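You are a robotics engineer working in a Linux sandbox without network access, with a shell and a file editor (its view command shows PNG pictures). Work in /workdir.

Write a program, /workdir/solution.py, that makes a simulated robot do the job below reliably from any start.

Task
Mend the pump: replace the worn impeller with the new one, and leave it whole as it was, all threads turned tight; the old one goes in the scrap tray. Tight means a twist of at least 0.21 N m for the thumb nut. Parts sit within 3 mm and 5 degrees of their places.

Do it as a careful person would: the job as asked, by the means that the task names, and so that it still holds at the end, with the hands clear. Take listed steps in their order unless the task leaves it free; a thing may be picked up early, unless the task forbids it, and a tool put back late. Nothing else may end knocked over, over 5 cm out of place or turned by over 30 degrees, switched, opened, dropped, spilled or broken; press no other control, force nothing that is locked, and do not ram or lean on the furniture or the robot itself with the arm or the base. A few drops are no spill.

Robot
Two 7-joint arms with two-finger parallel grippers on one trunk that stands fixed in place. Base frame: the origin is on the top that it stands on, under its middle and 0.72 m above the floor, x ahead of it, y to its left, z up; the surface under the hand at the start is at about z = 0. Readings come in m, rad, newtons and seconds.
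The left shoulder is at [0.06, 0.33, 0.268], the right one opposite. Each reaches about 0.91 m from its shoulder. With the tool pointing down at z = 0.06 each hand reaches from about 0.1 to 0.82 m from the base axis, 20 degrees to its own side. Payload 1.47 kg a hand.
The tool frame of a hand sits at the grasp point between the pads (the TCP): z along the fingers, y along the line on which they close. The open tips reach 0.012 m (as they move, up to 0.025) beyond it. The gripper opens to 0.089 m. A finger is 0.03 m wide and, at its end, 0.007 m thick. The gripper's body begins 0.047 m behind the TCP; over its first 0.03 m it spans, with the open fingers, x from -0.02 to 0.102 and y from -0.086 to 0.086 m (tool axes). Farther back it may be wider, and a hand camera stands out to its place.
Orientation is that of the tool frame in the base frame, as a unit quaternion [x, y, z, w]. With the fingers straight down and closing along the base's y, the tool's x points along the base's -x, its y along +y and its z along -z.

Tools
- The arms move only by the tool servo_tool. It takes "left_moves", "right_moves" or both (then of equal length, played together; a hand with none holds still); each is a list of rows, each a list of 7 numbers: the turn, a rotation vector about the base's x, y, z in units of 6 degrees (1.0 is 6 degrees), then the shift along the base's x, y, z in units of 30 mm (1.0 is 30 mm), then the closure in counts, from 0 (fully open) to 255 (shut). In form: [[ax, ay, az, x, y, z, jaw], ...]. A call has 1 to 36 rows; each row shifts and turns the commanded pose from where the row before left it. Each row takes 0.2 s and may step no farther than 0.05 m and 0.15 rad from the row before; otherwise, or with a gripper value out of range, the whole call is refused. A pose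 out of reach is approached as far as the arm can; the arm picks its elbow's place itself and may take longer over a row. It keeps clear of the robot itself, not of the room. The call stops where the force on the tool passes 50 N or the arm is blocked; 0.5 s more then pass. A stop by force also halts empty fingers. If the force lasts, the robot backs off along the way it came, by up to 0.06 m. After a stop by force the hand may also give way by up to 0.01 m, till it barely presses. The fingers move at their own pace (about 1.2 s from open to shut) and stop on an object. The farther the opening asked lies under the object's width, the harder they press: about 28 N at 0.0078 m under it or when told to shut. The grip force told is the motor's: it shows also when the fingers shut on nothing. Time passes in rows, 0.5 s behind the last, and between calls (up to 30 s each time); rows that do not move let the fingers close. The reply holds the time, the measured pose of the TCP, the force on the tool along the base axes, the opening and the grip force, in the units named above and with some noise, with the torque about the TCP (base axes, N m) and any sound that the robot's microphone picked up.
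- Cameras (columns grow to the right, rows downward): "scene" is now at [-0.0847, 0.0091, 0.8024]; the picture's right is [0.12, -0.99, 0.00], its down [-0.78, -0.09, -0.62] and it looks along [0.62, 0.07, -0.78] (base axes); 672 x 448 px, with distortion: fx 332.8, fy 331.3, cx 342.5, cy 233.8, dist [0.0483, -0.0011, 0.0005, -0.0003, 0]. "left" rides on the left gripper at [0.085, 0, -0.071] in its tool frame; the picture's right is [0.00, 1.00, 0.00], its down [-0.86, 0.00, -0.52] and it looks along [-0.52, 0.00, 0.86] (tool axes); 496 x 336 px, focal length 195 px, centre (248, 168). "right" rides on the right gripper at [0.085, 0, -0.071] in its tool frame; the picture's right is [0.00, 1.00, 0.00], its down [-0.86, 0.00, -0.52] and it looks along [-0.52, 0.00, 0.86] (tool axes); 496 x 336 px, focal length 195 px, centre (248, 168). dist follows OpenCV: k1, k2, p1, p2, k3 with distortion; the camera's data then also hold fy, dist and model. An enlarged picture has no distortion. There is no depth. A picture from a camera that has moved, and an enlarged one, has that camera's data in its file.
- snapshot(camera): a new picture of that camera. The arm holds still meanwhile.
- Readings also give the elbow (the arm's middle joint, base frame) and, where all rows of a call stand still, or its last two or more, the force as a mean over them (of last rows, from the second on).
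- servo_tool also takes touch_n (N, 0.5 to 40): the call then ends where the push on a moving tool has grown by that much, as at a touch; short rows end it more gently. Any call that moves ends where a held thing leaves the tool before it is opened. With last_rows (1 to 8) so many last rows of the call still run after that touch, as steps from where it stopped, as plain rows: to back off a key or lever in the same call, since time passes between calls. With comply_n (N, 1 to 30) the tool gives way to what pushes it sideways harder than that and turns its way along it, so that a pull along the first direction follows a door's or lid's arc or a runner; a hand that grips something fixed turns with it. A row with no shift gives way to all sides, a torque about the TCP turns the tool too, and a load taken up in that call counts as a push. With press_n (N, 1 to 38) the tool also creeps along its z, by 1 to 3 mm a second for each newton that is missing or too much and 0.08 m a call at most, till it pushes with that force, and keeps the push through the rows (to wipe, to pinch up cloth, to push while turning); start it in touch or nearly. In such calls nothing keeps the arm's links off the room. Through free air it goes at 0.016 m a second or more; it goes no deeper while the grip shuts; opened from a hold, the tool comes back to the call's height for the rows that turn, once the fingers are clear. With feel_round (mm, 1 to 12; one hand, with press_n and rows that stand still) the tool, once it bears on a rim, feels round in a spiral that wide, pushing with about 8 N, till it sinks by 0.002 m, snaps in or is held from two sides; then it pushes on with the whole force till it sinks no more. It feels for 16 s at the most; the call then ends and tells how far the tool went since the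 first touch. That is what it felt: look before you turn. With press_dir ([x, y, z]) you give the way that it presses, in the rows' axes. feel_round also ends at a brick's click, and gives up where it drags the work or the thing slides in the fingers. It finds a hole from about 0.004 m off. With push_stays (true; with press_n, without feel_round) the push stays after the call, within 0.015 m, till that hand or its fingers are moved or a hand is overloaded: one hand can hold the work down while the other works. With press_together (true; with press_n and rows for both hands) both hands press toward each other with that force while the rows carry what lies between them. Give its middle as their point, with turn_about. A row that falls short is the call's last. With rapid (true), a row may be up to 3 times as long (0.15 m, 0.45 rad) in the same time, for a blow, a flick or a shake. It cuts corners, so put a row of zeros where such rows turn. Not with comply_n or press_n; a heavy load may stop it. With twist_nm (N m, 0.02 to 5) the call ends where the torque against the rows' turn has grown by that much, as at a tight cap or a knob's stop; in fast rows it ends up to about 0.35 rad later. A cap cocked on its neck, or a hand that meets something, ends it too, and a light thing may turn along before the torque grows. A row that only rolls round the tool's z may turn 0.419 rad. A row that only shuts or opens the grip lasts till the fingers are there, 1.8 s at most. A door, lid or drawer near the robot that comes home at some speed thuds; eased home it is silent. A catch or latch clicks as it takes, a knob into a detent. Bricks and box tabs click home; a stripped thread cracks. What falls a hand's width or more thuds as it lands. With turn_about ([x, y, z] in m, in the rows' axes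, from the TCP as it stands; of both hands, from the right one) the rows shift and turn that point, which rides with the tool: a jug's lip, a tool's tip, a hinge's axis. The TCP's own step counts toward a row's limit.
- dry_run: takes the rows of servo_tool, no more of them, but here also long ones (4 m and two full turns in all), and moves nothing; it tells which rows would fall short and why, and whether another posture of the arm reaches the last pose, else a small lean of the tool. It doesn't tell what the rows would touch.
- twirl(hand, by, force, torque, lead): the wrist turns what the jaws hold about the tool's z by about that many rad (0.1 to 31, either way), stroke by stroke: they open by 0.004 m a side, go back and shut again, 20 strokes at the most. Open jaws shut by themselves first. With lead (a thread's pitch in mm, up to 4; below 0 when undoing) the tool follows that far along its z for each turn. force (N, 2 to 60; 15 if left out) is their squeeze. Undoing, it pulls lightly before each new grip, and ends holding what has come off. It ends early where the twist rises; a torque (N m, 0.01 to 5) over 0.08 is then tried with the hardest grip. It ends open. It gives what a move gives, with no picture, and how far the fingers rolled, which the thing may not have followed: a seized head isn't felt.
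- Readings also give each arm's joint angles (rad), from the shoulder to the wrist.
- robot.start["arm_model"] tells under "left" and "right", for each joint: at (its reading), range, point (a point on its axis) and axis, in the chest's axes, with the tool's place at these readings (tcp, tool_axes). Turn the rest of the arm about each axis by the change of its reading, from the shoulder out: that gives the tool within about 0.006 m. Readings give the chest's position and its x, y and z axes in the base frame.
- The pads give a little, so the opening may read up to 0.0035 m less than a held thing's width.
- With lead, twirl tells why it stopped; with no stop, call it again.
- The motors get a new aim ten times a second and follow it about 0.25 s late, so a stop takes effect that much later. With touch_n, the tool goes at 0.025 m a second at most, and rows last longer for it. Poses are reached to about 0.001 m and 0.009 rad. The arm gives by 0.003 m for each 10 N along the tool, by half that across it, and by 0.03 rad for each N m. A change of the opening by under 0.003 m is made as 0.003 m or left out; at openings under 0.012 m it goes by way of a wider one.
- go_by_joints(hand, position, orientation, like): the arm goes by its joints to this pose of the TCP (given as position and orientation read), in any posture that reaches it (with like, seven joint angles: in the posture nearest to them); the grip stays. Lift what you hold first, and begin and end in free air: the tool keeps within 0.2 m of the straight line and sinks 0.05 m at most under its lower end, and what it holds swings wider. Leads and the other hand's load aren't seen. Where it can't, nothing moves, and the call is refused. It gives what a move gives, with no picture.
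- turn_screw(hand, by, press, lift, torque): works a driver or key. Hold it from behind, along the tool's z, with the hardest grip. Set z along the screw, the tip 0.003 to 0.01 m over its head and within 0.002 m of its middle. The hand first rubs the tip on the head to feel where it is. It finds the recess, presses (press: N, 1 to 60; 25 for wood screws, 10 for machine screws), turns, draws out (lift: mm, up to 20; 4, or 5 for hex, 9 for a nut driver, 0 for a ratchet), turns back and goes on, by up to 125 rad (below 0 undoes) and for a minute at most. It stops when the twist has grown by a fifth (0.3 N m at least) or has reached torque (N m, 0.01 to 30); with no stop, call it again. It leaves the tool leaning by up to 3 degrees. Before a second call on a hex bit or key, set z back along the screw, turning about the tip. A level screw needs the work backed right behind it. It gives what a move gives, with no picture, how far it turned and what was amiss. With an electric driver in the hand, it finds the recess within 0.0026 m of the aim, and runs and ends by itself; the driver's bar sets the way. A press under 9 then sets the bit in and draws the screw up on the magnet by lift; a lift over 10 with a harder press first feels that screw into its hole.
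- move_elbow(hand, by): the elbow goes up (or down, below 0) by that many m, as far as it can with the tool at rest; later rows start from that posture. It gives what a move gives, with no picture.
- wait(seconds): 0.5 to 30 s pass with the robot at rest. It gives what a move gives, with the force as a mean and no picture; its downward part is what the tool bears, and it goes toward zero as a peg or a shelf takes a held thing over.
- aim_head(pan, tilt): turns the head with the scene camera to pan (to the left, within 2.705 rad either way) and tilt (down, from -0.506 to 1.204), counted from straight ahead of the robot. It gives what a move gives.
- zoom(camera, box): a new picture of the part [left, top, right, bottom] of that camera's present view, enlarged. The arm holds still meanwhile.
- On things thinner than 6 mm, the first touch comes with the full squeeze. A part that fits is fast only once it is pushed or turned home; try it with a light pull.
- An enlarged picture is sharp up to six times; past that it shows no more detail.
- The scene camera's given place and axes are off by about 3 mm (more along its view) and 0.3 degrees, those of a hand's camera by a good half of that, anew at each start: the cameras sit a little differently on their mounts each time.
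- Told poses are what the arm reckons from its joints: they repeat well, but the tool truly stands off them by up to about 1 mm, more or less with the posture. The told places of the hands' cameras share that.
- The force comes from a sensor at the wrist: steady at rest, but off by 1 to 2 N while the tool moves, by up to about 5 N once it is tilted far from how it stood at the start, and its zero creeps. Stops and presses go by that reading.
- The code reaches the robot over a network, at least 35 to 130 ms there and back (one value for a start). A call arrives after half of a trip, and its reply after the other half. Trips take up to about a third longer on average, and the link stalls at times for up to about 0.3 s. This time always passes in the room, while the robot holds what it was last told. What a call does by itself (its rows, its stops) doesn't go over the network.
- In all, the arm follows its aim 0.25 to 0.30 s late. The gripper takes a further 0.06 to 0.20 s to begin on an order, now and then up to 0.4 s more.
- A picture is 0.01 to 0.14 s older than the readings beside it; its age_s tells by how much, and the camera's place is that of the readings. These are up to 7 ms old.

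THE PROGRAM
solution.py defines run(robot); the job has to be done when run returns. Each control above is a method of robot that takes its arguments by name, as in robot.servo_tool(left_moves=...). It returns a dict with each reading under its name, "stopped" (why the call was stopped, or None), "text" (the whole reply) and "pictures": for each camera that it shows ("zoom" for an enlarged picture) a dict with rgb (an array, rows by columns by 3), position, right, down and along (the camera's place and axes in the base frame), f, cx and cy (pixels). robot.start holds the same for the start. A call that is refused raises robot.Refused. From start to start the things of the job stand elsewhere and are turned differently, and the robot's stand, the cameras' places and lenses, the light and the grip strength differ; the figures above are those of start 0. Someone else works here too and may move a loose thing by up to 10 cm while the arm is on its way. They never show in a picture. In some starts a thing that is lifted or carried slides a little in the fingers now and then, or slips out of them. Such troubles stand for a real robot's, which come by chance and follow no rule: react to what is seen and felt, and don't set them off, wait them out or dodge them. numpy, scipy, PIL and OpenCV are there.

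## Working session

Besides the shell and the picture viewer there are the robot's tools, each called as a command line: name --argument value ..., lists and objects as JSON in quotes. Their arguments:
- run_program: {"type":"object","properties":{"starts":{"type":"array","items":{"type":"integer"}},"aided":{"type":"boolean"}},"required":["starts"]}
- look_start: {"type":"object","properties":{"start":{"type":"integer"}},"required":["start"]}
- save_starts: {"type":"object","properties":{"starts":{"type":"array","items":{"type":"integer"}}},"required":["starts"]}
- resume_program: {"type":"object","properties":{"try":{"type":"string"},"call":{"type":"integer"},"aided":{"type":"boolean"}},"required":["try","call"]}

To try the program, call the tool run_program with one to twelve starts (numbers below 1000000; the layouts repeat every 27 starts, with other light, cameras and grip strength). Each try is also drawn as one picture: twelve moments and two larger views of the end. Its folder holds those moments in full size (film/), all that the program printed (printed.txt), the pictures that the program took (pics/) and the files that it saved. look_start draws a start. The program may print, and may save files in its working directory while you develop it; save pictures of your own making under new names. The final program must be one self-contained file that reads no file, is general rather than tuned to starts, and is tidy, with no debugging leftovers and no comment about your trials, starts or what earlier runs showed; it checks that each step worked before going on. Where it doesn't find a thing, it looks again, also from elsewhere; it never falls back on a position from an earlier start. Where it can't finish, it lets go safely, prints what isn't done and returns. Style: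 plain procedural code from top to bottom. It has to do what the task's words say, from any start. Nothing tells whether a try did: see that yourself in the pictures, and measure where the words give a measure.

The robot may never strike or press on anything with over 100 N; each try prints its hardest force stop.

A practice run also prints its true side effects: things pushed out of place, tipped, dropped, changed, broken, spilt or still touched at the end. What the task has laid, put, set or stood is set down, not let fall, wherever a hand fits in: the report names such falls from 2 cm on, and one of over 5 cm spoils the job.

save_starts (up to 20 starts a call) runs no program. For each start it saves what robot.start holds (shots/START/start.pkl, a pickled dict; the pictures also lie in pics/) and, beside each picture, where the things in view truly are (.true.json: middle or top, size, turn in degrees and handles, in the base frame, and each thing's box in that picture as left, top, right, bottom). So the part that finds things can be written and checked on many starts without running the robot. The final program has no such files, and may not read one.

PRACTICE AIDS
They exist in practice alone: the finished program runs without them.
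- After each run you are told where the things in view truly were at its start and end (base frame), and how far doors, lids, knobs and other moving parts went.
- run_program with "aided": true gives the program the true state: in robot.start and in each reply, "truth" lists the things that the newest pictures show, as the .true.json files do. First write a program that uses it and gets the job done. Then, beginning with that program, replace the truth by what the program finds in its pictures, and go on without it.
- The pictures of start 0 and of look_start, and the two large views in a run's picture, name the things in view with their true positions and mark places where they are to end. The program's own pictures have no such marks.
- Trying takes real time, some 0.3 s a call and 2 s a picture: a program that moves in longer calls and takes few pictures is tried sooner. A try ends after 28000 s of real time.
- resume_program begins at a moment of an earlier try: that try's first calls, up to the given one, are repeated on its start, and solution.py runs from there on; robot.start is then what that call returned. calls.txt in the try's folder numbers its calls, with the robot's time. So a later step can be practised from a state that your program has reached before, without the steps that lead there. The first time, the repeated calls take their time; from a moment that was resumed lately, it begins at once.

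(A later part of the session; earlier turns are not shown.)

```bash
cd /workdir; cat dev/p5_plan.py; cat dev/tail.py
```

```text
# ---------------------------------------------------------------- choosing a hand, a grip and a place

def grip_for(kind, lean, heading=0.0):
    """The tool's pose in the frame of the upright part that it holds."""
    turn = attitude(heading, lean)
    return (kind.tips + 0.015 * abs(np.sin(lean))) * UP - TIP * turn.apply(UP), turn


def holding(grip, foot, yaw):
    """The tool's pose when the part stands at `foot`."""
    return foot + upright(yaw).apply(grip[0]), upright(yaw) * grip[1]


def held_at(job, hand, part):
    """The place and turn of the part in the hand."""
    position, turn = tool_pose(job, hand)
    own = turn * part.grip[1].inv()
    return position - own.apply(part.grip[0]), own


def obstacles(job, part, foot):
    """Upright cylinders (x, y, radius, top) that a hand must keep clear of with the part at `foot`."""
    things = [(shoulder, 0.065, 0.34) for shoulder in SHOULDER.values()] + [(POLE, 0.06, 1.0)]
    if foot[2] < 0.05:
        things += [(job.pump.at, 0.053, 0.08), (job.pump.at, 0.095, 0.012)]
        things += [(nut.seat, radius, top) for nut in job.nuts for radius, top in ((0.018, 0.072), (0.003, STUD_TOP))]
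    for other in job.parts:
        if other is not part and not other.lost and (foot[2] < 0.05 or not other.seated):
            things += [(other.at, other.kind.radius, other.at[2] + other.kind.tips),
                       (other.at, other.kind.width / 2, other.at[2] + other.kind.height)]
    if in_tray(job, foot):
        rim = [level(angle) / abs(level(angle)).max() for angle in np.arange(48) * np.pi / 24]
        things += [(job.tray.at + point, 0.002, TRAY_RIM) for point in upright(job.tray.yaw).apply(rim) * 0.072]
    else:
        things.append((job.tray.at, 0.09, TRAY_RIM))
    return np.array([[*at[:2], radius, top] for at, radius, top in things])


def efforts(job, hand, part, grip, foot, yaws):
    """How awkward it is to hold the part at `foot` at each yaw; 0 is easy, over 15 not worth a try."""
    turned = Rot.from_rotvec(np.outer(yaws, UP))
    positions, axes = foot + turned.apply(grip[0]), (turned * grip[1]).as_matrix()
    balls = positions[:, None] + (axes @ HAND_SHAPE[:, :3].T).transpose(0, 2, 1)

    wrists = balls[:, -1] - SHOULDER[hand]
    reach = np.hypot(apart(wrists) - 0.076, wrists[:, 2])
    effort = np.maximum(0.24 - reach, reach - 0.56).clip(0) / 0.03 + 20 * ((reach < 0.14) | (reach > 0.645))

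    headings = yaws + heading_and_lean(grip[1])[0]
    spins = abs(wrap(headings - bearing(foot - SHOULDER[hand]) - SIDE[hand] * SPIN_MIDDLE))
    effort += 0.1 * spins + (spins - 2.0).clip(0) * 2 + 20 * (spins > SPIN_LIMIT)
    for place, heading in job.snags:
        effort += 5 * (apart(place, foot) < 0.04) * np.exp(-(wrap(headings - heading) / 0.5) ** 2)

    things = obstacles(job, part, foot)
    gaps = np.hypot((apart(balls[:, :, None], things) - things[:, 2]).clip(0),
                    (balls[:, :, None, 2] - things[:, 3]).clip(0)).min(-1) - HAND_SHAPE[:, 3]
    effort += ((0.025 - gaps).clip(0) / 0.01).sum(1) + 10 * (gaps < -0.003).any(1)
    return effort + ((HAND_SHAPE[:, 3] + 0.02 - on_map(job.headroom, balls)).clip(0) / 0.1).sum(1)


def yaws_for(job, hand, part, foot):
    """The ways round that the part may be put at `foot`. One that is still to be turned over goes crosswise."""
    if part.lost:
        return bearing(foot - SHOULDER[hand]) + np.array([-1.9, -1.6, -1.3, 1.3, 1.6, 1.9])
    if part.kind is COVER:
        return (job.pump.yaw if foot is part.seat else part.yaw) + np.array([0, np.pi])
    return HEADINGS


def way_to(job, hand, part, grip, foot, first=()):
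    """The easiest yaw at which the hand can bring the part to `foot` after the poses `first`, or None."""
    yaws = yaws_for(job, hand, part, foot)
    start = stance_of(hand, first[-1], SIDE[hand] * SPIN_MIDDLE) if first else present_stance(job, hand)
    turning = abs(wrap(yaws + heading_and_lean(grip[1])[0] - start[0] - start[3]))
    effort = efforts(job, hand, part, grip, foot, yaws) + turning * (1.5 if part.kind is COVER else 0.3)
    for k in np.argsort(effort)[:12]:
        onward = route(hand, start, holding(grip, foot, yaws[k]), travel_height(job, part))
        if effort[k] < 15 and can_follow(job, hand, [*first, *onward]):
            return yaws[k]
    return None


def way_down(job, hand, grasp):
    """Poses that lead the open hand over a grasp and down to it."""
    return route(hand, present_stance(job, hand), raised(grasp, HOVER), travel_height(job)) + [grasp]


def by_hand(job, options):
    """The options (cost, hand, ...) in order of cost, hand by hand; each hand is made ready in its turn."""
    options = sorted(options, key=lambda option: option[0])
    for hand in dict.fromkeys(option[1] for option in options):
        take_hand(job, hand)
        yield from [option[1:] for option in options if option[1] == hand][:40]


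def choose_grasp(job, part, goal):
    """A hand, grip and yaw to take the part with and, if there is a goal, to bring it there; or None."""
    straight = goal is part.seat or (part.seated and part.kind is not IMPELLER)
    options, dead_ends = [], set()
    for hand, lean in product(SIDE, (0.0,) if straight else part.kind.leans):
        grip = grip_for(part.kind, lean)
        headings = yaws_for(job, hand, part, part.at.copy())
        effort = efforts(job, hand, part, grip, part.at, headings) + 3 * abs(lean) + 2 * (hand != job.hand)
        if goal is not None:
            effort += efforts(job, hand, part, grip, goal, yaws_for(job, hand, part, goal)).min()
        options += [(cost, hand, lean, heading) for cost, heading in zip(effort, headings) if cost < 17]
    for hand, lean, heading in by_hand(job, options):
        yaw = part.yaw if part.kind is COVER else heading
        grip = grip_for(part.kind, lean, heading - yaw)
        poses = way_down(job, hand, holding(grip, part.at, yaw))
        if (hand, lean) not in dead_ends and can_follow(job, hand, poses):
            if goal is None or way_to(job, hand, part, grip, goal, poses) is not None:
                return hand, grip, yaw
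            dead_ends.add((hand, lean))
    return None


def free_spots(job, hand, part):
    """Places on the bare bench for the part in this hand, the handiest first."""
    spots = GRID[::3, ::3].reshape(-1, 3)
    spots = spots[(apart(spots, job.pump.at) < 0.4) & (apart(spots, job.tray.at) > 0.1)]
    room = np.minimum(on_map(CELL * ndimage.distance_transform_edt(job.bare), spots), on_map(job.headroom, spots))
    things = np.vstack([obstacles(job, part, np.zeros(3))] + [[*at[:2], 0.03, 0] for at, _ in job.snags])
    room = np.minimum(room, (apart(spots[:, None], things) - things[:, 2]).min(1)) - part.kind.radius
    goal = job.tray.at if part is job.worn else part.seat
    cost = apart(spots, part.seat) + 3 * ((0.12 if part.lost else 0.05) - room).clip(0) + 10 * (room < 0.015)
    cost += sum(2 * (0.3 - apart(spots, column)).clip(0) for column in (POLE, *SHOULDER.values()))

    def effort_at_goal(user):
        return 2 * (user != hand) + min(efforts(job, user, part, grip_for(part.kind, lean), goal, HEADINGS).min()
                                        + 3 * abs(lean) for lean in (part.kind.leans if part is job.worn else (0.0,)))

    for user in {hand, min(SIDE, key=effort_at_goal)}:
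        cost += 3 * (abs(apart(spots, SHOULDER[user]) - 0.46) - (0.06 if part.lost else 0.13)).clip(0)
    chosen = []
    for k in np.argsort(cost):
        if cost[k] < 10 and len(chosen) < 8 and all(apart(spots[k], spot) > 0.05 for spot in chosen):
            chosen.append(spots[k])
    return chosen


def righting_grips(kind, tilt):
    """Ways to take a part that lies at this tilt and to set it down, upright if one move will do it.

    Each way has a cost, the camera's side (0: the one that the part's top points to, pi: the other),
    the grip about the waist, the grip about the spot under it once it is set down, and the tilt then.
    """
    def waist_height(at_tilt):
        return kind.waist + (kind is NUT) * (kind.radius - kind.waist) * np.sin(at_tilt) ** 2

    def depth_allowed(lean, ahead, at_tilt):
        return (waist_height(at_tilt) - kind.tips - 0.015 * abs(np.sin(lean)) - ahead * np.sin(lean)) / np.cos(lean)

    ends = (0.0, np.pi / 2, np.pi) if kind is NUT else (0.0,)
    for side, end, put_lean, ahead in product((0.0, np.pi), ends, (-0.5, -0.26, 0.0, 0.26, 0.52, 0.75, 1.07),
                                              (0.0, -0.008, 0.008)):
        take_lean = put_lean - np.cos(side) * (tilt - end)
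        if -0.56 < take_lean < 1.12:
            depth = min(0.009, depth_allowed(put_lean, ahead, end),
                        depth_allowed(take_lean, ahead, tilt) if kind is NUT else 1.0)
            if depth > 0.0005:
                take, put = attitude(0.0, take_lean), attitude(0.0, put_lean)
                pinch = [ahead, 0, TIP - depth]
                cost = 6 * end + 2 * (abs(take_lean) + abs(put_lean)) + 100 * abs(ahead) - 200 * depth
                yield cost, side, (-take.apply(pinch), take), (waist_height(end) * UP - put.apply(pinch), put), end


def choose_righting(job, part, lying):
    """A hand, a heading, two grips and the final tilt for setting down a part that lies as `lying`."""
    tilt, top = tilt_of(lying.turn), bearing(lying.turn.apply(UP))
    waist = lying.at + lying.turn.apply(part.kind.waist * UP)
    options = []
    for hand, (cost, side, take, put, end) in product(SIDE, righting_grips(part.kind, tilt)):
        headings = HEADINGS if np.sin(tilt) < 0.01 else np.array([top + side])
        effort = efforts(job, hand, part, take, waist, headings)
        options += [(cost + own + 2 * (hand != job.hand), hand, heading, take, put, end)
                    for own, heading in zip(effort, headings) if own < 22]
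    for hand, heading, take, put, end in by_hand(job, options):
        if can_follow(job, hand, way_down(job, hand, holding(take, waist, heading))):
            return hand, heading, take, put, end
    raise Setback(f"neither hand can get at the {part.name}")




# ======== development logging ========
import pickle, time, traceback
np.set_printoptions(precision=4, suppress=True, linewidth=170)
DEV = SimpleNamespace(job=None, n=0, calls=0, dry=0, truth={})
_print = print
def print(*a, **k):
    with open("log.txt", "a") as f: _print(*a, file=f)
    if a and str(a[0]).startswith(("Setback", "Not done", "The ")): _print(str(DEV.job.now["time"]), " ".join(map(str, a))[:110])
def log(*a): print(f"[{DEV.job.now['time']:6.1f} #{DEV.calls}]" if DEV.job else "", *a, flush=True)
def mm(v): return np.round(np.asarray(v) * 1000, 1).tolist()
def true_of(part, near):
    t = DEV.job.now.get("truth")
    if not t: return None
    t = t["things"] if isinstance(t, dict) else t
    c = [x for x in t if x["name"] == getattr(part, "name", "pump cover")]
    if not c: return None
    x = min(c, key=lambda x: np.linalg.norm(np.array(x["centre"]) - near))
    return x
def versus(part, at, turn=None):
    h = part.kind.height / 2 * (turn.apply(UP) if turn is not None else UP)
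    x = true_of(part, at + h)
    return "" if x is None else f"err {mm(at + h - x['centre'])} true tilt {x.get('tilt')} yaw {x['yaw']}"
_call = call
def call(job, control, **k):
    DEV.job = job; DEV.calls += 1
    r = _call(job, control, **k)
    if control == "dry_run":
        DEV.dry += 1
        if "would fall short" in r["text"] and DEV.dry < 400: print("      dry:", r["text"].split("would fall short")[1][:110].replace("\n", " "))
    elif control == "twirl": log("twirl", k["torque"], " | ".join(l for l in r["text"].split("\n") if not l.startswith(("time", "left_", "right_", "chest", "head")))[:330])
    elif control == "servo_tool":
        h = "left" if "left_moves" in k else "right"
        odd = [l for l in r["text"].split("\n") if not l.startswith(("time", "left_", "right_", "chest", "head", "stopped", "truth", "stops so far", "left j", "right j")) and "asked" not in l and l.strip()]
        if r["stopped"] or odd or np.linalg.norm(r[h + "_contact_force"]) > 8:
            log("   stop" if r["stopped"] else "   note", {a: b for a, b in k.items() if "moves" not in a}, "" if "asked" in str(r["stopped"]) else r["stopped"], mm(r[h + "_position"]), r[h + "_contact_force"], r[h + "_moment"][2], r[h + "_gripper_width"], " ".join(odd)[:200])
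    return r
def keep_view(view, tag, kind=None, fit=None):
    DEV.n += 1
    im = (cv2.cvtColor(view.lab, cv2.COLOR_Lab2BGR) * 255).round().clip(0, 255).astype(np.uint8)
    raw = {k: v for k, v in vars(view).items() if k not in ("lab", "hidden")}
    pickle.dump((raw, cv2.imencode(".png", im)[1], {k: v for k, v in DEV.job.now.items() if k != "pictures"}, DEV.job.hand, fit and (fit.at, fit.turn.as_quat())), open(f"v{DEV.n:03d}_{tag}.pkl", "wb"))
    if fit is not None:
        p, _ = outline(kind, fit.turn.inv().apply(view.at - fit.at), 64)
        for q in project(view, fit.at + fit.turn.apply(p)): cv2.circle(im, (int(q[0] * 8), int(q[1] * 8)), 7, (0, 255, 0), -1, cv2.LINE_AA, 3)
    cv2.imwrite(f"v{DEV.n:03d}_{tag}.jpg", im)
    return f"v{DEV.n:03d}"
_fit_resting = fit_resting
def fit_resting(view, kind, at, turn, span):
    f = _fit_resting(view, kind, at, turn, span)
    part = next((p for p in DEV.job.parts if p.kind is kind and (kind is not IMPELLER or apart(p.at, at) < 0.05)), None)
    log("  look", part.name if part else "pump", keep_view(view, "stand", kind, f), "at", mm(f.at), "moved", mm(f.at - at)[:2], f"share {f.share:.2f}", versus(part, f.at, f.turn) if part else "")
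    return f
_fit_lying = fit_lying
def fit_lying(job, views, part, around):
    t = time.process_time(); f = _fit_lying(job, views, part, around)
    names = [keep_view(remounted(v, f.mount) if f else v, "lying", part.kind, f) for v in views]
    pickle.dump((part.name, around, {k: v for k, v in vars(job).items() if k not in ("robot", "now")}, f and f.mount), open(f"{names[0]}_case.pk", "wb"))
    log("  lying", part.name, names, f"cpu {time.process_time() - t:.0f}", f and (mm(f.at), f"tilt {np.degrees(tilt_of(f.turn)):.0f} share {f.share:.2f}", versus(part, f.at, f.turn)))
    return f
_fit_held = fit_held
def fit_held(view, part, at, turn):
    f = _fit_held(view, part, at, turn)
    log("  held", part.name, keep_view(view, "held", part.kind, f), "slid", mm(turn.inv().apply(f.at - at)), np.degrees((turn.inv() * f.turn).as_rotvec()).round(1)[1:], f"share {f.share:.2f}", versus(part, f.at, f.turn))
    return f
_fit_outline = fit_outline
def fit_outline(views, kind, at, turn, freedom, mount_freedom=np.zeros(6)):
    f = _fit_outline(views, kind, at, turn, freedom, mount_freedom)
    if mount_freedom[3]: log("  calibrated", mm(f.mount), "at", mm(f.at), f"yaw {np.degrees(bearing(f.turn.apply([1,0,0]))):.2f} share {f.share:.2f}")
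    elif freedom[0] == 0.0005: log("  seated?", keep_view(views[0], "seat", kind, f), mm(f.at), f"share {f.share:.2f}")
    return f
_snapshot = snapshot
def snapshot(job, camera):
    v = _snapshot(job, camera); log("  snapshot", camera, keep_view(v, camera)); return v
def traced(name, show):
    inner = globals()[name]
    def outer(*a, **k):
        r = inner(*a, **k); log(" ", name, show(r, *a)); return r
    globals()[name] = outer
traced("choose_grasp", lambda r, job, part, goal: (part.name, r and (r[0], np.round(heading_and_lean(upright(r[2]) * r[1][1]), 2).tolist())))
#traced("roll_range", lambda r, job, hand: (np.round(r, 2).tolist(), "J7", spin_joint(job, hand), "spin", round(present_stance(job, hand)[3], 2)))
traced("spot_tray", lambda r, *a: (round(r[0], 2), r[1] is not None and mm(r[1])))
traced("choose_righting", lambda r, job, part, lying: (r[0], "heading", round(r[1], 2), "leans", round(heading_and_lean(r[2][1])[1], 2), round(heading_and_lean(r[3][1])[1], 2), "end", round(r[4], 2)))
traced("spot_part", lambda r, job, view, part, *a: (part.name, round(float(r[0]), 2), r[1] is not None and mm(r[1])))
traced("let_go", lambda r, job, hand, part: (part.name, mm(part.at)))
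traced("push_on", lambda r, job, hand, part, yaw: (part.name, "off seat", mm(held_at(job, hand, part)[0] - part.seat), job.now[hand + "_contact_force"]))
_persist = persist
def persist(job, step, *a):
    DEV.job = job
    pickle.dump({k: v for k, v in vars(job).items() if k not in ("robot", "now")}, open(f"job_{DEV.calls}.pkl", "wb"))
    log("==", step.__name__, *[p.name for p in a], "dry runs", DEV.dry)
    return _persist(job, step, *a)

_recover = recover
def recover(job):
    t = job.now.get("truth")
    for x in t or []:
        if x["name"] in ("thumb nut", "pump cover", "new impeller", "worn impeller"): log("   true", x["name"], x["centre"], "tilt", x["tilt"], x["foot_top_z"])
    return _recover(job)
```

```bash
cd /workdir; cat dev/p6_steps.py
```

```text
# ---------------------------------------------------------------- measuring the pump

def roll_range(job, hand):
    """How far the last joint can turn either way at the present place."""
    ends = []
    for limit in (-SPIN_LIMIT, SPIN_LIMIT):
        angle = limit - spin_joint(job, hand)
        rows = roll_rows(job, hand, angle)
        short = first_short_row(job, hand, rows)
        ends.append(limit if short is None else spin_joint(job, hand) + angle * max(short - 0.5, 0) / len(rows))
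    if ends[1] - ends[0] < 1.0:
        raise Setback(f"the {hand} wrist has no room to turn")
    return ends


def calibrate(job, hand):
    """From over the pump, look at it from three sides to learn where it is and how the camera sits on the hand."""
    low, high = roll_range(job, hand)
    position, views = tool_pose(job, hand)[0], []
    job.mount.pop(hand, None)
    for spin, rise in zip(np.linspace(low, high, 7)[1::2], (0.02, 0.0, 0.01)):
        play(job, hand, roll_rows(job, hand, spin - spin_joint(job, hand)))
        follow(job, hand, [(position + rise * UP, tool_pose(job, hand)[1])])
        views.append(close_up(job, hand, job.pump.at + 0.02 * UP, 0.103))
    fits = [fit_resting(view, PUMP, job.pump.at, upright(job.pump.yaw), 0.021) for view in views]
    fit = fit_outline(views, PUMP, np.mean([fit.at for fit in fits], axis=0),
                      max(fits, key=lambda fit: fit.share).turn, np.array([0.005, 0.005, 0, 0, 0, 0.05]),
                      np.array([0.002, 0.002, 0.003, 0.003, 0.003, 0.003]))
    if fit.share < 0.6:
        raise Setback(f"the {hand} camera's views of the pump do not agree")
    job.mount[hand], job.pump_seen[hand] = fit.mount, SimpleNamespace(at=fit.at, yaw=yaw_of(fit.turn))
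    place_pump(job, job.pump_seen[hand])
    job.cover.yaw = job.pump.yaw


def measure_pump(job):
    """Let each hand that reaches the pump measure it; the one that is better placed comes last."""
    for hand in sorted(SIDE, key=lambda hand: -abs(apart(job.pump.at, SHOULDER[hand]) - 0.48)):
        if hand not in job.pump_seen:
            take_hand(job, hand)
            outward = bearing(job.pump.at - SHOULDER[hand])
            over = holding(grip_for(COVER, 0.0), job.pump.at + HOVER * UP, outward - SIDE[hand] * 0.9)
            poses = route(hand, present_stance(job, hand), over, travel_height(job))
            if can_follow(job, hand, poses):
                job.jaw[hand] = 0.0
                follow(job, hand, poses)
                calibrate(job, hand)
    if not job.pump_seen:
        raise Setback("neither hand reaches the pump")


# ---------------------------------------------------------------- handling a part

def look_down(job, hand, kind, at, turn, grasp, span):
    """Take the open hand over a grasp and measure from there where the part is. Gives None if it is not there."""
    job.jaw[hand] = 0.0
    travel(job, hand, raised(grasp, HOVER))
    view = close_up(job, hand, at + turn.apply(0.5 * kind.height * UP), kind.radius + 0.02)
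    fit = fit_resting(view, kind, at, turn, span)
    return fit if fit.share > (0.7 if kind is NUT and tilt_of(turn) < 0.1 else 0.45) else None


def approach(job, hand, part, grasp):
    """From over a grasp, lower the open fingers round the part."""
    play(job, hand, jaw_rows(job, hand, part.kind.width + (0.012 if part.kind is NUT else 0.018)))
    settle(job, hand, raised(grasp, HOVER - 0.015))
    if feel(job, hand, grasp, 6):
        job.snags.append((grasp[0], heading_and_lean(grasp[1])[0]))
        raise Setback(f"the fingers met something on the way to the {part.name}")
    settle(job, hand, grasp)


def shut_on(job, hand, part):
    if not holds(job, hand, part):
        play(job, hand, jaw_rows(job, hand, 0.0))
    if not holds(job, hand, part):
        raise Setback(f"the fingers missed the {part.name}")


def lift_off(job, hand, part):
    """Raise the part in the hand clear of its pin, or off the bench and out from under the pump's ears."""
    on_pump, part.seated = part.at[2] > 0.04, False
    lift = max(part.kind.mouth + 0.006 - part.at[2], 0.016) if on_pump else 0.016
    if feel(job, hand, raised(tool_pose(job, hand), lift), 36 if on_pump and part.kind is not NUT else 8):
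        raise Setback(f"the {part.name} does not lift")
    overhang = max(part.kind.radius + 0.028 - apart(part.at, nut.seat) for nut in job.nuts)
    if not on_pump and overhang > 0:
        position, turn = tool_pose(job, hand)
        feel(job, hand, (position + (overhang + 0.005) * level(bearing(part.at - job.pump.at)), turn), 8)


def pick_up(job, part, goal=None):
    """Take a part off the pump or the bench. Gives the hand, or None if none can bring it to `goal`."""
    for _ in range(4):
        if part.lost:
            retrieve(job, part)
        choice = choose_grasp(job, part, goal)
        if choice is None:
            return None
        hand, grip, yaw = choice
        fit = look_down(job, hand, part.kind, part.at, upright(yaw), holding(grip, part.at, yaw),
                        0.006 if part.seated else 0.018)
        if fit:
            break
        part.lost, part.not_at = True, part.not_at + [part.at]
    else:
        raise Setback(f"the {part.name} is not where it seemed to be")
    part.at, part.yaw = fit.at, yaw_of(fit.turn)
    approach(job, hand, part, holding(grip, part.at, part.yaw))
    if part.kind is NUT and part.seated:
        unscrew(job, hand, part)
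    shut_on(job, hand, part)
    position, turn = tool_pose(job, hand)
    if part.kind is not COVER:
        part.yaw = heading_and_lean(turn)[0]
    own = upright(part.yaw).inv()
    part.grip, part.not_at, job.held = (own.apply(position - part.at) * [1, 0, 1], own * turn), [], part
    lift_off(job, hand, part)
    return hand


def let_go(job, hand, part):
    """Open the fingers round a part that stands by itself, and rise clear of it."""
    at, turn = held_at(job, hand, part)
    part.at, part.yaw, job.held = at, yaw_of(turn), None
    play(job, hand, jaw_rows(job, hand, part.kind.width + 0.012))
    if feel(job, hand, raised(tool_pose(job, hand), 0.03), 8):
        raise Setback(f"the fingers caught on the {part.name}")


def lower(job, hand, part, foot, yaw):
    """From over `foot`, set the part down there and let go of it."""
    pose = holding(part.grip, foot, yaw)
    touched = feel(job, hand, raised(pose, 0.008), 4) or feel(job, hand, raised(pose, -0.012), 4, 0.002)
    if not touched or held_at(job, hand, part)[0][2] > foot[2] + 0.011:
        job.snags.append((foot, heading_and_lean(pose[1])[0]))
        raise Setback(f"the {part.name} found no firm footing")
    let_go(job, hand, part)
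    part.at[2] = foot[2]


def put_on_bench(job, hand, part):
    for spot in free_spots(job, hand, part):
        yaw = way_to(job, hand, part, part.grip, spot)
        if yaw is not None:
            travel(job, hand, raised(holding(part.grip, spot, yaw), 0.05))
            return lower(job, hand, part, spot, yaw)
    raise Setback(f"there is no room on the bench for the {part.name}")


def set_aside(job, part):
    """Move a part from where it is to a handy place on the bench."""
    hand = pick_up(job, part)
    if hand is None:
        raise Setback(f"neither hand can get at the {part.name}")
    put_on_bench(job, hand, part)


def carry(job, part, goal, rise):
    """Bring a part to `rise` over its goal, by way of the bench if need be. Gives the hand and the yaw."""
    hand = pick_up(job, part, goal)
    if hand is None:
        set_aside(job, part)
        hand = pick_up(job, part, goal)
    yaw = None if hand is None else way_to(job, hand, part, part.grip, goal)
    if yaw is None:
        raise Setback(f"neither hand can bring the {part.name} to its place")
    travel(job, hand, raised(holding(part.grip, goal, yaw), rise))
    return hand, yaw


# ---------------------------------------------------------------- picking up after a fall

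def settled(job, part, found):
    """A measured place and turn, evened out to the nearest way in which the part can lie on something level."""
    tilt, axis = tilt_of(found.turn), found.turn.apply(UP)
    waist = found.at + part.kind.waist * axis
    even = round(tilt / (np.pi / 2)) * np.pi / 2 if part.kind is NUT else 0.0
    if abs(tilt - even) > (0.4 if part.kind is NUT else 0.1):
        return found
    turn = Rot.from_euler("ZY", [bearing(axis) if even else yaw_of(found.turn), even])
    lying = TRAY_FLOOR * in_tray(job, waist) + (NUT.radius if even == np.pi / 2 else part.kind.waist)
    if abs(waist[2] - lying) < (0.008 if apart(waist, job.pump.at) < 0.1 else 0.02):
        waist[2] = lying
    return SimpleNamespace(at=waist - turn.apply(part.kind.waist * UP), turn=turn)


def stand_up(job, part, lying):
    """Take a part as it lies and set it on the bench, upright or nearer to it."""
    hand, heading, take, put, end = choose_righting(job, part, lying)
    to_waist = lying.turn.apply(part.kind.waist * UP)
    fit = look_down(job, hand, part.kind, lying.at, lying.turn, holding(take, lying.at + to_waist, heading), 0.009)
    if fit is None:
        raise Setback(f"the {part.name} does not lie as it seemed to")
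    heading += (fit.turn * lying.turn.inv()).as_rotvec()[2]
    approach(job, hand, part, holding(take, fit.at + fit.turn.apply(part.kind.waist * UP), heading))
    shut_on(job, hand, part)
    part.grip, part.yaw, part.lost, part.not_at, job.held = put, heading, end > 0, [], part
    lift_off(job, hand, part)
    position, turn = tool_pose(job, hand)
    if feel(job, hand, raised((position, turn), max(travel_height(job, part) + part.kind.radius - position[2], 0.01)), 15):
        raise Setback(f"the {part.name} is caught")
    put_on_bench(job, hand, part)
    part.lost = True


def retrieve(job, part):
    """Find a part that fell or was moved, and see to it that it stands upright, on the bench or on its pin."""
    kind = part.kind
    for _ in range(6):
        found = settled(job, part, locate(job, part))
        part.at, part.yaw = found.at.copy(), yaw_of(found.turn)
        standing = tilt_of(found.turn) < 0.01
        part.seated = standing and apart(part.at, part.seat) < 0.004 and kind.seat - 0.006 < part.at[2] < kind.rest + 0.004
        if part.seated:
            part.at[2] = np.clip(part.at[2], kind.seat, kind.rest)
        if part.seated or (standing and part.at[2] < TRAY_FLOOR + 0.001):
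            part.lost = False
            return
        stand_up(job, part, found)
    raise Setback(f"the {part.name} cannot be stood up")


# ---------------------------------------------------------------- the threads

def regrip(job, hand, nut, axis, spin):
    """Let go of a nut, centre on its axis, roll the last joint to `spin` and grip again."""
    play(job, hand, jaw_rows(job, hand, NUT.width + 0.009))
    rows = rows_through(job, hand, [(axis, attitude(heading_and_lean(tool_pose(job, hand)[1])[0]))], 0.01, 0.1)
    if play(job, hand, rows + roll_rows(job, hand, spin - spin_joint(job, hand)), twist_nm=0.4):
        raise Setback(f"the fingers met something beside the {nut.name}")
    shut_on(job, hand, nut)


def unscrew(job, hand, nut):
    """Turn a nut that stands between the fingers until a light pull lifts it."""
    low, high = roll_range(job, hand)
    axis, risen = tool_pose(job, hand)[0], 0.0
    for _ in range(int(10 * 2 * np.pi / (high - low)) + 1):
        regrip(job, hand, nut, axis + risen * UP, low)
        play(job, hand, roll_rows(job, hand, high - low))
        risen = min(risen + PITCH * (high - low) / (2 * np.pi), NUT.rest - nut.at[2])
        before = tool_pose(job, hand)
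        if not feel(job, hand, raised(before, 0.008), 8):
            nut.at = nut.at + (risen + tool_pose(job, hand)[0][2] - before[0][2]) * UP
            return
    raise Setback(f"the {nut.name} does not come off its thread")


def run_down(job, hand, nut, axis):
    """Turn a nut clockwise, stroke by stroke, until it begins to bind."""
    low, high = roll_range(job, hand)
    for _ in range(int(9 * 2 * np.pi / (high - low)) + 1):
        regrip(job, hand, nut, axis + 0.0005 * UP, high)
        down = [[0, 0, 0, 0, 0, -PITCH / 0.03, job.jaw[hand]]]
        if play(job, hand, down + roll_rows(job, hand, low - high), twist_nm=0.15):
            return regrip(job, hand, nut, axis, (low + high) / 2)
    raise Setback(f"the {nut.name} does not take its thread")


def screw_tight(job, hand, nut):
    """Turn home a nut that has been put on its stud and stands between the fingers."""
    axis = holding(grip_for(NUT, 0.0), nut.seat, 0.0)[0]
    for twist in TIGHT_TWISTS:
        run_down(job, hand, nut, axis)
        reply = call(job, "twirl", hand=hand, by=4.0, force=30, lead=PITCH * 1000, torque=twist)
        play(job, hand, jaw_rows(job, hand, NUT.width + 0.012))
        if "rose to the torque" in reply["text"]:
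            return
    raise Setback(f"the {nut.name} does not turn tight")


# ---------------------------------------------------------------- the steps of the job

def check_grip(job, hand, part):
    """See whether the part has slid in the fingers, and allow for it."""
    at, turn = held_at(job, hand, part)
    view = close_up(job, hand, at + 0.5 * part.kind.height * UP, part.kind.radius + 0.012)
    fit = fit_held(view, part, at, turn)
    if fit.share < 0.5:
        raise Setback(f"the {part.name} sits askew in the fingers")
    position, tool = tool_pose(job, hand)
    across, offset = tool.apply([0, 1, 0]), position - fit.at
    part.grip = fit.turn.inv().apply(offset - (offset @ across) * across), fit.turn.inv() * tool


def sink(job, hand, part):
    """Let the part down, pushing harder only once it is well on its pin. Tells whether it got on."""
    kind = part.kind
    for force in (4, 6, 8) if kind is NUT else (4, 6, 8, 14, 25, 38):
        height = held_at(job, hand, part)[0][2]
        if height < kind.rest + 0.0015 or (force > 8 and height > kind.mouth - 0.005):
            break
        feel(job, hand, raised(tool_pose(job, hand), kind.rest - 0.003 - force / 2500 - height), force, 0.002)
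    return held_at(job, hand, part)[0][2] < kind.mouth - 0.005


def push_on(job, hand, part, yaw):
    """From over its seat, find the pin with the part and push it down on it."""
    check_grip(job, hand, part)
    for ahead, aside in PROBES:
        over = part.seat + upright(yaw).apply([ahead, aside, part.kind.mouth + 0.006 - part.kind.seat])
        settle(job, hand, holding(part.grip, over, yaw))
        if sink(job, hand, part):
            return
        feel(job, hand, holding(part.grip, over, yaw), 8)
    raise Setback(f"the {part.name} does not find its pin")


def check_seated(job, hand, part):
    """Look at a part that has been put on the pump and measure how it sits."""
    kind, heading = part.kind, heading_and_lean(tool_pose(job, hand)[1])[0]
    part.at, part.yaw = part.seat.copy(), job.pump.yaw
    travel(job, hand, raised(holding(grip_for(kind, 0.0), part.seat, heading), HOVER))
    play(job, hand, jaw_rows(job, hand, FULL_OPENING))
    view = close_up(job, hand, part.seat + 0.5 * kind.height * UP, kind.radius + 0.02)
    _, at, turn = best_match(view, kind, part.seat + np.outer(np.arange(30) / 1000, UP), [upright(part.yaw)], 0.0015)
    fit = fit_outline([view], kind, at, turn, np.array([0.0005, 0.0005, 0.005, 0, 0, 0.01]))
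    if fit.share < 0.5 or apart(fit.at, part.seat) > 0.003 or abs(fit.at[2] - kind.seat) > 0.003:
        part.lost = True
        raise Setback(f"the {part.name} does not sit right")


def refit(job, part):
    """Put a part on the pump; a nut is turned tight."""
    hand, yaw = carry(job, part, part.seat, part.kind.mouth + 0.015 - part.kind.seat)
    push_on(job, hand, part, yaw)
    part.seated = True
    if part.kind is NUT:
        part.at, part.lost, job.held = part.seat.copy(), True, None
        screw_tight(job, hand, part)
        part.lost = False
    else:
        let_go(job, hand, part)
    check_seated(job, hand, part)


def scrap(job, part):
    """Lay a part in the scrap tray."""
    hand, yaw = carry(job, part, job.tray.at, 0.08)
    for _ in range(3):
        expected = job.tray.at
        find_tray(job, [snapshot(job, hand)])
        if apart(job.tray.at, expected) < 0.015:
            break
        yaw = way_to(job, hand, part, part.grip, job.tray.at)
        if yaw is None:
            raise Setback("the scrap tray is out of this hand's reach")
        travel(job, hand, raised(holding(part.grip, job.tray.at, yaw), 0.08))
    lower(job, hand, part, job.tray.at, yaw)
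    fit = look_down(job, hand, part.kind, part.at, upright(yaw), holding(part.grip, part.at, yaw), 0.018)
    find_tray(job, [snapshot(job, hand)])
    if fit is None or not in_tray(job, fit.at, 0.03):
        part.lost = True
        raise Setback(f"the {part.name} is not in the scrap tray")


def recover(job):
    """After a setback, free the hand: stand what it holds on the bench, and rise."""
    def caught():
        position, turn = tool_pose(job, hand)
        return feel(job, hand, raised((position, turn), max(travel_height(job, job.held) - position[2], 0.001)), 15)

    hand, part = job.hand, job.held
    if hand is None:
        return
    if part and not caught():
        put_on_bench(job, hand, part)
        part.lost = True
    elif part:
        part.at, part.lost, job.held = held_at(job, hand, part)[0], True, None
    play(job, hand, jaw_rows(job, hand, job.now[hand + "_gripper_width"] + 0.01))
    if caught():
        raise Setback("the hand is caught")


def persist(job, step, *arguments):
    """Do a step, and after a setback start it afresh. Tells whether it got done."""
    for attempt in range(8):
        try:
            if attempt:
                recover(job)
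            step(job, *arguments)
            return True
        except Setback as setback:
            print("Setback:", setback)
    return False


def withdraw(job):
    """Let go safely and take the hand clear of the work."""
    recover(job)
    if job.hand:
        park(job, job.hand)


def new_part(name, kind, colour, seated):
    seat = np.zeros(3)
    return SimpleNamespace(name=name, kind=kind, colour=colour, seat=seat, at=seat, yaw=0.0, seated=seated,
                           lost=False, not_at=[], grip=None)


def run(robot):
    nuts = [new_part("thumb nut", NUT, "red", True) for _ in range(2)]
    cover = new_part("pump cover", COVER, "grey", True)
    worn = new_part("worn impeller", IMPELLER, "brown", True)
    new = new_part("new impeller", IMPELLER, "white", False)
    job = SimpleNamespace(
        robot=robot, now=dict(robot.start), jaw={"left": 0.0, "right": 0.0}, hand=None, held=None,
        mount={}, pump_seen={}, tray=SimpleNamespace(), snags=[],
        nuts=nuts, cover=cover, worn=worn, new=new, parts=[*nuts, cover, worn, new])
    steps = [("find the pump, the tray and the new impeller", survey),
             ("measure the pump", measure_pump),
             ("take off the first nut", set_aside, nuts[0]),
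             ("take off the second nut", set_aside, nuts[1]),
             ("take off the cover", set_aside, cover),
             ("lay the worn impeller in the scrap tray", scrap, worn),
             ("fit the new impeller", refit, new),
             ("fit the cover", refit, cover),
             ("fit and tighten the first nut", refit, nuts[0]),
             ("fit and tighten the second nut", refit, nuts[1])]
    while steps and persist(job, *steps[0][1:]):
        steps.pop(0)
    undone = [step[0] for step in steps] + ([] if persist(job, withdraw) else ["take the hands clear"])
    print("Not done: " + "; ".join(undone) if undone else "The pump is mended.")
```

run_program --starts '[0,12,7]' --aided true

```text
start 0: the program ran to its end; ended at 642 s after 342 calls; force stops 0; side effects: none; picture: runs/018_start0/film.png
truly, at the start (base frame, m): new impeller middle [0.669, 0.108, 0.02], turned -52.0 degrees; pump cover middle [0.45, 0.06, 0.09], turned 180.0 degrees; thumb nut middle [0.518, 0.06, 0.089], turned 180.0 degrees; thumb nut middle [0.382, 0.06, 0.089], turned 180.0 degrees; worn impeller middle [0.45, 0.06, 0.072], turned 180.0 degrees; scrap top [0.67, -0.06, 0.004], turned 180.0 degrees; leaflet middle [0.646, -0.262, 0.133], turned 180.0 degrees
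truly, at the end (base frame, m): new impeller middle [0.45, 0.059, 0.072], turned -53.0 degrees; pump cover middle [0.45, 0.059, 0.09], turned -180.0 degrees; thumb nut middle [0.518, 0.06, 0.089], turned 144.0 degrees; thumb nut middle [0.382, 0.06, 0.089], turned 7.0 degrees; worn impeller middle [0.675, -0.06, 0.024], turned 180.0 degrees; scrap top [0.67, -0.06, 0.004], turned 180.0 degrees
642.3 The pump is mended.

start 12: the program ran to its end; ended at 771 s after 408 calls; force stops 0; side effects: none; picture: runs/018_start12/film.png
truly, at the start (base frame, m): new impeller middle [0.648, 0.181, 0.02], turned -134.0 degrees; pump cover middle [0.45, 0.06, 0.09], turned 180.0 degrees; thumb nut middle [0.518, 0.06, 0.089], turned 180.0 degrees; thumb nut middle [0.382, 0.06, 0.089], turned 180.0 degrees; worn impeller middle [0.45, 0.06, 0.072], turned 180.0 degrees; scrap top [0.67, -0.06, 0.004], turned 180.0 degrees; leaflet middle [0.626, -0.265, 0.133], turned -179.0 degrees
truly, at the end (base frame, m): pump cover middle [0.45, 0.061, 0.09], turned 180.0 degrees; thumb nut middle [0.518, 0.06, 0.089], turned -171.0 degrees; thumb nut middle [0.382, 0.06, 0.089], turned 4.0 degrees; worn impeller middle [0.675, -0.06, 0.024], turned -169.0 degrees; scrap top [0.67, -0.06, 0.004], turned 180.0 degrees
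330.3 Setback: the worn impeller slipped out of the fingers
416.2 Setback: the worn impeller slipped out of the fingers
771.3 The pump is mended.

start 7: the program ran to its end; ended at 745 s after 417 calls; force stops 0; side effects: none; picture: runs/018_start7/film.png
truly, at the start (base frame, m): new impeller middle [0.18, 0.316, 0.02], turned -55.0 degrees; pump cover middle [0.311, 0.255, 0.09], turned -135.0 degrees; thumb nut middle [0.359, 0.303, 0.089], turned -135.0 degrees; thumb nut middle [0.263, 0.207, 0.089], turned -135.0 degrees; worn impeller middle [0.311, 0.255, 0.072], turned -135.0 degrees; scrap top [0.472, 0.368, 0.004], turned 89.0 degrees; leaflet middle [0.673, 0.137, 0.133], turned -129.0 degrees; scrap tray middle [0.472, 0.368, 0.018], turned 89.0 degrees
truly, at the end (base frame, m): new impeller middle [0.311, 0.255, 0.072], turned -9.0 degrees; pump cover middle [0.311, 0.255, 0.09], turned -135.0 degrees; thumb nut middle [0.359, 0.303, 0.089], turned 86.0 degrees; thumb nut middle [0.263, 0.207, 0.089], turned -78.0 degrees; worn impeller middle [0.477, 0.369, 0.024], turned -135.0 degrees; scrap top [0.472, 0.368, 0.004], turned 89.0 degrees
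463.1 Setback: the fingers missed the thumb nut
745.1 The pump is mended.
```

```bash
cd /workdir; cat runs/018_start7/log.txt | grep -v "dry:" | cut -c1-230
```

```text
[   0.0 #0] == survey dry runs 0
[  13.8 #6]   snapshot scene v001
[  13.8 #6]   spot_tray (np.float64(1.14), [480.0, 375.0, 0.0])
[  13.8 #6]   spot_part ('new impeller', 1.07, [178.1, 314.5, 0.0])
[  13.8 #6] == measure_pump dry runs 2
[  30.5 #19]   look pump v002 at [310.2, 255.9, 72.0] moved [2.1, 3.3] share 0.47 
[  30.5 #19]   look pump v003 at [308.8, 253.7, 72.0] moved [0.7, 1.1] share 0.52 
[  30.5 #19]   look pump v004 at [311.0, 254.0, 72.0] moved [3.0, 1.5] share 0.49 
[  30.5 #19]   calibrated [-0.8, -1.2, 3.1, 0.7, 1.6, 1.1] at [310.0, 254.7, 72.0] yaw -135.03 share 0.91
[  57.6 #35]   look pump v005 at [311.5, 253.6, 72.0] moved [1.4, -1.1] share 0.93 
[  57.6 #35]   look pump v006 at [310.7, 255.2, 72.0] moved [0.7, 0.5] share 0.95 
[  57.6 #35]   look pump v007 at [309.6, 253.5, 72.0] moved [-0.4, -1.3] share 0.96 
[  57.6 #35]   calibrated [0.4, 0.8, 0.3, -0.8, -0.3, -0.2] at [310.6, 253.9, 72.0] yaw -134.74 share 0.91
[  57.6 #35] == set_aside thumb nut dry runs 9
[  57.6 #36]   choose_grasp ('thumb nut', ('right', [1.57, 0.0]))
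[  62.3 #38]   look thumb nut v008 at [262.6, 205.5, 80.0] moved [-0.2, -0.1] share 1.00 err [-0.4, -1.5, 0.0] true tilt 0 yaw -135.0
[  81.8 #52]    stop {'touch_n': 8}  [262.8, 205.8, 107.4] [0.8, 0.1, -0.2] 0.0 0.0273 
[  93.1 #57]    stop {'touch_n': 8}  [262.5, 206.6, 108.4] [0.0, -0.3, -0.2] -0.01 0.0281 
[ 104.2 #62]    stop {'touch_n': 8}  [262.1, 205.6, 109.6] [-0.7, -0.3, 0.0] 0.02 0.0276 
[ 114.9 #67]    stop {'touch_n': 8}  [262.8, 206.6, 111.3] [0.1, 0.6, 0.2] 0.0 0.0273 
[ 126.0 #72]    stop {'touch_n': 8}  [262.7, 206.6, 112.2] [0.1, 0.4, -0.2] 0.03 0.0268 
[ 136.7 #77]    stop {'touch_n': 8}  [262.8, 206.1, 112.8] [-0.2, 1.1, 0.0] 0.0 0.0273 
[ 157.0 #87]    stop {'touch_n': 4}  [280.2, 79.6, 27.0] [0.2, 0.0, 0.3] 0.0 0.0276 
[ 160.6 #89]   let_go ('thumb nut', [280.3, 79.6, 0.0])
[ 160.6 #89] == set_aside thumb nut dry runs 13
[ 171.8 #93]   choose_grasp ('thumb nut', ('left', [-0.52, -0.0]))
[ 178.7 #95]   look thumb nut v009 at [358.3, 302.9, 80.0] moved [0.1, 0.1] share 1.00 err [-0.7, -0.1, 0.0] true tilt 0 yaw -135.0
[ 196.1 #107]    stop {'touch_n': 8}  [358.2, 302.5, 108.1] [-1.3, 0.1, 1.7] -0.01 0.0273 
[ 206.6 #112]    stop {'touch_n': 8}  [358.4, 301.9, 109.3] [2.5, -2.5, -0.6] -0.02 0.0273 
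[ 217.3 #117]    stop {'touch_n': 8}  [358.8, 302.0, 109.9] [1.7, -0.9, 0.0] 0.03 0.0273 
[ 228.0 #122]    stop {'touch_n': 8}  [358.9, 302.4, 110.2] [3.4, -2.5, -0.3] 0.01 0.0273 
[ 238.6 #127]    stop {'touch_n': 8}  [358.8, 302.3, 111.5] [3.7, -1.5, -0.1] -0.01 0.0276 
[ 249.7 #132]    stop {'touch_n': 8}  [358.3, 302.4, 112.4] [4.0, -1.4, -0.6] -0.02 0.0276 
[ 276.7 #143]    stop {'touch_n': 4}  [460.2, 200.3, 26.7] [0.1, -0.3, 0.3] 0.01 0.0276 
[ 280.2 #145]   let_go ('thumb nut', [460.3, 200.3, -0.4])
[ 280.2 #145] == set_aside pump cover dry runs 18
[ 280.2 #146]   choose_grasp ('pump cover', ('left', [0.79, -0.0]))
[ 284.7 #148]   look pump cover v010 at [309.9, 254.8, 72.0] moved [-0.1, 0.1] share 0.85 err [-1.1, -0.2, 0.0] true tilt 0 yaw -135.0
[ 306.7 #159]    stop {'touch_n': 4}  [340.7, -56.2, 38.9] [-0.2, -0.2, 1.5] 0.01 0.038 
[ 310.2 #161]   let_go ('pump cover', [340.7, -56.1, -0.2])
[ 310.2 #161] == scrap worn impeller dry runs 20
[ 310.2 #163]   choose_grasp ('worn impeller', ('left', [-0.52, -0.3]))
[ 313.6 #165]   look worn impeller v011 at [309.3, 255.4, 52.0] moved [-0.7, 0.7] share 0.73 err [-1.7, 0.4, 0.0] true tilt 0 yaw -135.0
[ 328.3 #174]   snapshot left v012
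[ 328.3 #174]   spot_tray (np.float64(0.73), [475.0, 370.0, 0.0])
[ 334.9 #176]    stop {'touch_n': 4}  [481.2, 365.9, 56.0] [1.1, -0.5, 0.2] 0.01 0.0216 
[ 338.4 #178]   let_go ('worn impeller', [475.0, 369.5, 4.0])
[ 340.3 #180]   look worn impeller v013 at [475.1, 369.2, 4.0] moved [0.1, -0.3] share 0.78 err [-1.9, 0.2, 0.0] true tilt 0 yaw -135.0
[ 340.3 #181]   snapshot left v014
[ 340.3 #181]   spot_tray (np.float64(0.93), [470.0, 375.0, 0.0])
[ 340.3 #181] == refit new impeller dry runs 23
[ 347.8 #189]   choose_grasp ('new impeller', None)
[ 351.5 #213]   choose_grasp ('new impeller', ('left', [3.67, 0.75]))
[ 362.6 #216]   look new impeller v015 at [178.3, 316.5, 0.0] moved [0.3, 2.0] share 0.85 err [-1.7, 0.5, 0.0] true tilt 0 yaw -55.0
[ 383.1 #226]    stop {'touch_n': 4}  [404.2, 126.7, 52.1] [0.3, 0.2, -0.2] 0.02 0.0221 
[ 386.6 #228]   let_go ('new impeller', [399.8, 110.3, -0.2])
[ 386.6 #230]   choose_grasp ('new impeller', ('left', [4.45, -0.0]))
[ 389.2 #232]   look new impeller v016 at [399.8, 112.1, 0.0] moved [-0.0, 1.8] share 0.98 err [-0.2, 0.1, 0.0] true tilt 0 yaw -10.0
[ 404.9 #243]   held new impeller v017 slid [0.2, -1.6, 0.0] [0. 0.] share 0.79 err [-1.2, 0.6, 0.6] true tilt 0 yaw -10.0
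[ 409.8 #246]    stop {'touch_n': 4}  [310.7, 255.2, 115.9] [2.1, -0.4, -1.2] 0.01 0.0221 
[ 412.6 #247]    stop {'touch_n': 6}  [311.1, 254.8, 101.0] [1.8, -0.5, 0.5] 0.01 0.0221 
[ 412.6 #247]   push_on ('new impeller', 'off seat', [1.1, -0.5, 0.2], [1.8, -0.5, 0.5])
[ 416.0 #249]   let_go ('new impeller', [311.1, 254.3, 52.2])
[ 418.9 #252]   seated? v018 [309.8, 254.6, 53.0] share 0.88
[ 418.9 #252] == refit pump cover dry runs 57
[ 418.9 #254]   choose_grasp ('pump cover', ('left', [3.92, 0.0]))
[ 421.9 #256]   look pump cover v019 at [340.1, -55.1, 0.0] moved [-0.6, 0.9] share 0.99 err [-0.9, -0.1, 0.0] true tilt 0 yaw -135.0
[ 438.1 #265]   held pump cover v020 slid [0.3, -0.8, -0.0] [ 0. -0.] share 0.87 err [-1.0, 0.2, -0.0] true tilt 0 yaw -135.0
[ 443.0 #267]    stop {'touch_n': 4}  [310.6, 254.8, 110.9] [0.7, -0.5, -0.2] 0.0 0.038 
[ 443.0 #267]   push_on ('pump cover', 'off seat', [0.3, -0.4, 0.1], [0.7, -0.5, -0.2])
[ 446.4 #269]   let_go ('pump cover', [310.3, 254.4, 72.1])
[ 449.5 #272]   seated? v021 [309.6, 254.9, 72.5] share 0.93
[ 449.5 #272] == refit thumb nut dry runs 60
[ 449.5 #274]   choose_grasp ('thumb nut', ('left', [-1.05, -0.0]))
[ 453.1 #276]   look thumb nut v022 at [280.6, 80.1, 0.0] moved [0.3, 0.5] share 1.00 err [-0.4, 0.1, 0.0] true tilt 0 yaw -66.0
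Setback: the fingers missed the thumb nut
[ 463.1 #283]    true new impeller [0.311, 0.255, 0.072] tilt 0 [0.052, 0.092]
[ 463.1 #283]    true pump cover [0.311, 0.255, 0.09] tilt 0 [0.072, 0.108]
[ 463.1 #283]    true thumb nut [0.46, 0.201, 0.009] tilt 0 [0.0, 0.018]
[ 463.1 #283]    true thumb nut [0.341, 0.069, 0.009] tilt 0 [0.0, 0.018]
[ 463.1 #283]    true worn impeller [0.477, 0.369, 0.024] tilt 0 [0.004, 0.044]
[ 471.3 #287]   choose_grasp ('thumb nut', ('left', [-1.05, -0.0]))
[ 472.9 #289]   look thumb nut v023 at [267.3, 66.7, 0.0] moved [-13.3, -13.4] share 0.03 err [-73.7, -2.3, 0.0] true tilt 0 yaw -62.0
[ 477.8 #292]   snapshot left v024
[ 486.8 #298]   lying thumb nut ['v025', 'v026'] cpu 8 ([339.9, 69.3, -0.1], 'tilt 0 share 0.98', 'err [-1.0, 0.3, -0.1] true tilt 0 yaw -62.0')
[ 486.8 #300]   choose_grasp ('thumb nut', ('left', [-1.05, -0.0]))
[ 500.3 #302]   look thumb nut v027 at [339.9, 69.3, 0.0] moved [-0.1, 0.0] share 1.00 err [-1.1, 0.3, 0.0] true tilt 0 yaw -62.0
[ 514.0 #311]   held thumb nut v028 slid [-0.9, -0.6, 0.0] [0. 0.] share 0.99 err [-1.1, 0.5, -0.5] true tilt 0 yaw -62.0
[ 517.1 #313]    stop {'touch_n': 4}  [262.6, 205.6, 120.4] [0.7, 0.4, -0.4] 0.01 0.0281 
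[ 518.4 #314]    stop {'touch_n': 6}  [262.9, 205.7, 119.6] [0.3, 0.0, -0.5] 0.0 0.0281 
[ 520.2 #315]    stop {'touch_n': 8}  [262.8, 206.4, 113.8] [0.8, 0.1, 0.0] 0.0 0.0281 
[ 520.2 #315]   push_on ('thumb nut', 'off seat', [0.2, 1.0, 6.0], [0.8, 0.1, 0.0])
[ 590.0 #345]    stop {'twist_nm': 0.15}  [262.7, 206.5, 106.7] [0.0, 2.3, -0.3] -0.17 0.0281 
[ 607.0 #349] twirl 0.32 fingers rolled: 0.175 | strokes: 2 | stopped: the twist at the wrist rose to the torque asked for
[ 610.7 #353]   seated? v029 [261.9, 206.8, 80.1] share 1.00
[ 610.7 #353] == refit thumb nut dry runs 72
[ 610.7 #355]   choose_grasp ('thumb nut', ('left', [-1.05, -0.0]))
[ 613.2 #357]   look thumb nut v030 at [458.9, 200.7, 0.0] moved [-1.4, 0.4] share 1.00 err [-1.1, -0.3, 0.0] true tilt 0 yaw 95.0
[ 628.4 #368]   held thumb nut v031 slid [-0.5, -0.8, 0.0] [0. 0.] share 0.97 err [-1.0, 0.4, -0.5] true tilt 0 yaw 96.0
[ 631.5 #370]    stop {'touch_n': 4}  [358.3, 303.6, 118.8] [0.7, 0.4, -1.2] 0.0 0.0276 
[ 633.3 #371]    stop {'touch_n': 6}  [358.4, 304.1, 113.1] [1.3, 0.5, -0.2] 0.03 0.0276 
[ 633.3 #371]   push_on ('thumb nut', 'off seat', [0.5, 0.9, 5.9], [1.3, 0.5, -0.2])
[ 663.5 #385]    note {'twist_nm': 0.15} None [357.6, 301.9, 107.1] [-0.5, -10.4, 0.9] 0.02 0.0276 
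[ 670.0 #388]    note {} None [357.4, 303.4, 107.8] [-3.1, -7.4, 1.8] -0.02 0.0276 
[ 673.6 #389]    note {'twist_nm': 0.15} None [358.1, 302.0, 107.0] [-1.3, -11.5, 1.6] 0.03 0.0276 
[ 680.3 #392]    note {} None [358.0, 302.8, 107.1] [-3.2, -9.5, 1.6] -0.04 0.0273 
[ 685.1 #393]    note {'twist_nm': 0.15} None [358.0, 302.1, 106.1] [-1.7, -13.5, 0.3] 0.02 0.0273 
[ 691.6 #396]    note {} None [357.8, 303.2, 107.8] [-3.5, -12.2, 1.6] -0.01 0.0273 
[ 696.1 #397]    note {'twist_nm': 0.15} None [357.7, 302.1, 106.8] [-2.7, -17.2, 1.9] 0.01 0.0273 
[ 703.2 #400]    note {} None [357.7, 303.4, 107.2] [-5.2, -14.4, 3.0] 0.0 0.0273 
[ 707.2 #401]    note {'twist_nm': 0.15} None [357.7, 302.2, 106.1] [-1.8, -20.2, -0.2] 0.0 0.0268 
[ 713.9 #404]    note {} None [357.5, 303.5, 107.2] [-6.1, -16.0, 3.9] -0.04 0.0276 
[ 716.6 #405]    stop {'twist_nm': 0.15}  [362.5, 303.2, 106.7] [1.0, -0.9, -0.7] 0.07 0.0276 
[ 734.0 #409] twirl 0.32 fingers rolled: 0.401 | strokes: 2 | stopped: the twist at the wrist rose to the torque asked for
[ 737.5 #413]   seated? v032 [358.1, 302.8, 80.0] share 1.00
[ 737.5 #413] == withdraw dry runs 77
[ 737.5 #413]    true new impeller [0.311, 0.255, 0.072] tilt 0 [0.052, 0.092]
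[ 737.5 #413]    true pump cover [0.311, 0.255, 0.09] tilt 0 [0.072, 0.108]
[ 737.5 #413]    true thumb nut [0.359, 0.303, 0.089] tilt 0 [0.08, 0.098]
[ 737.5 #413]    true thumb nut [0.263, 0.207, 0.089] tilt 0 [0.08, 0.098]
[ 737.5 #413]    true worn impeller [0.477, 0.369, 0.024] tilt 0 [0.004, 0.044]
The pump is mended.
```

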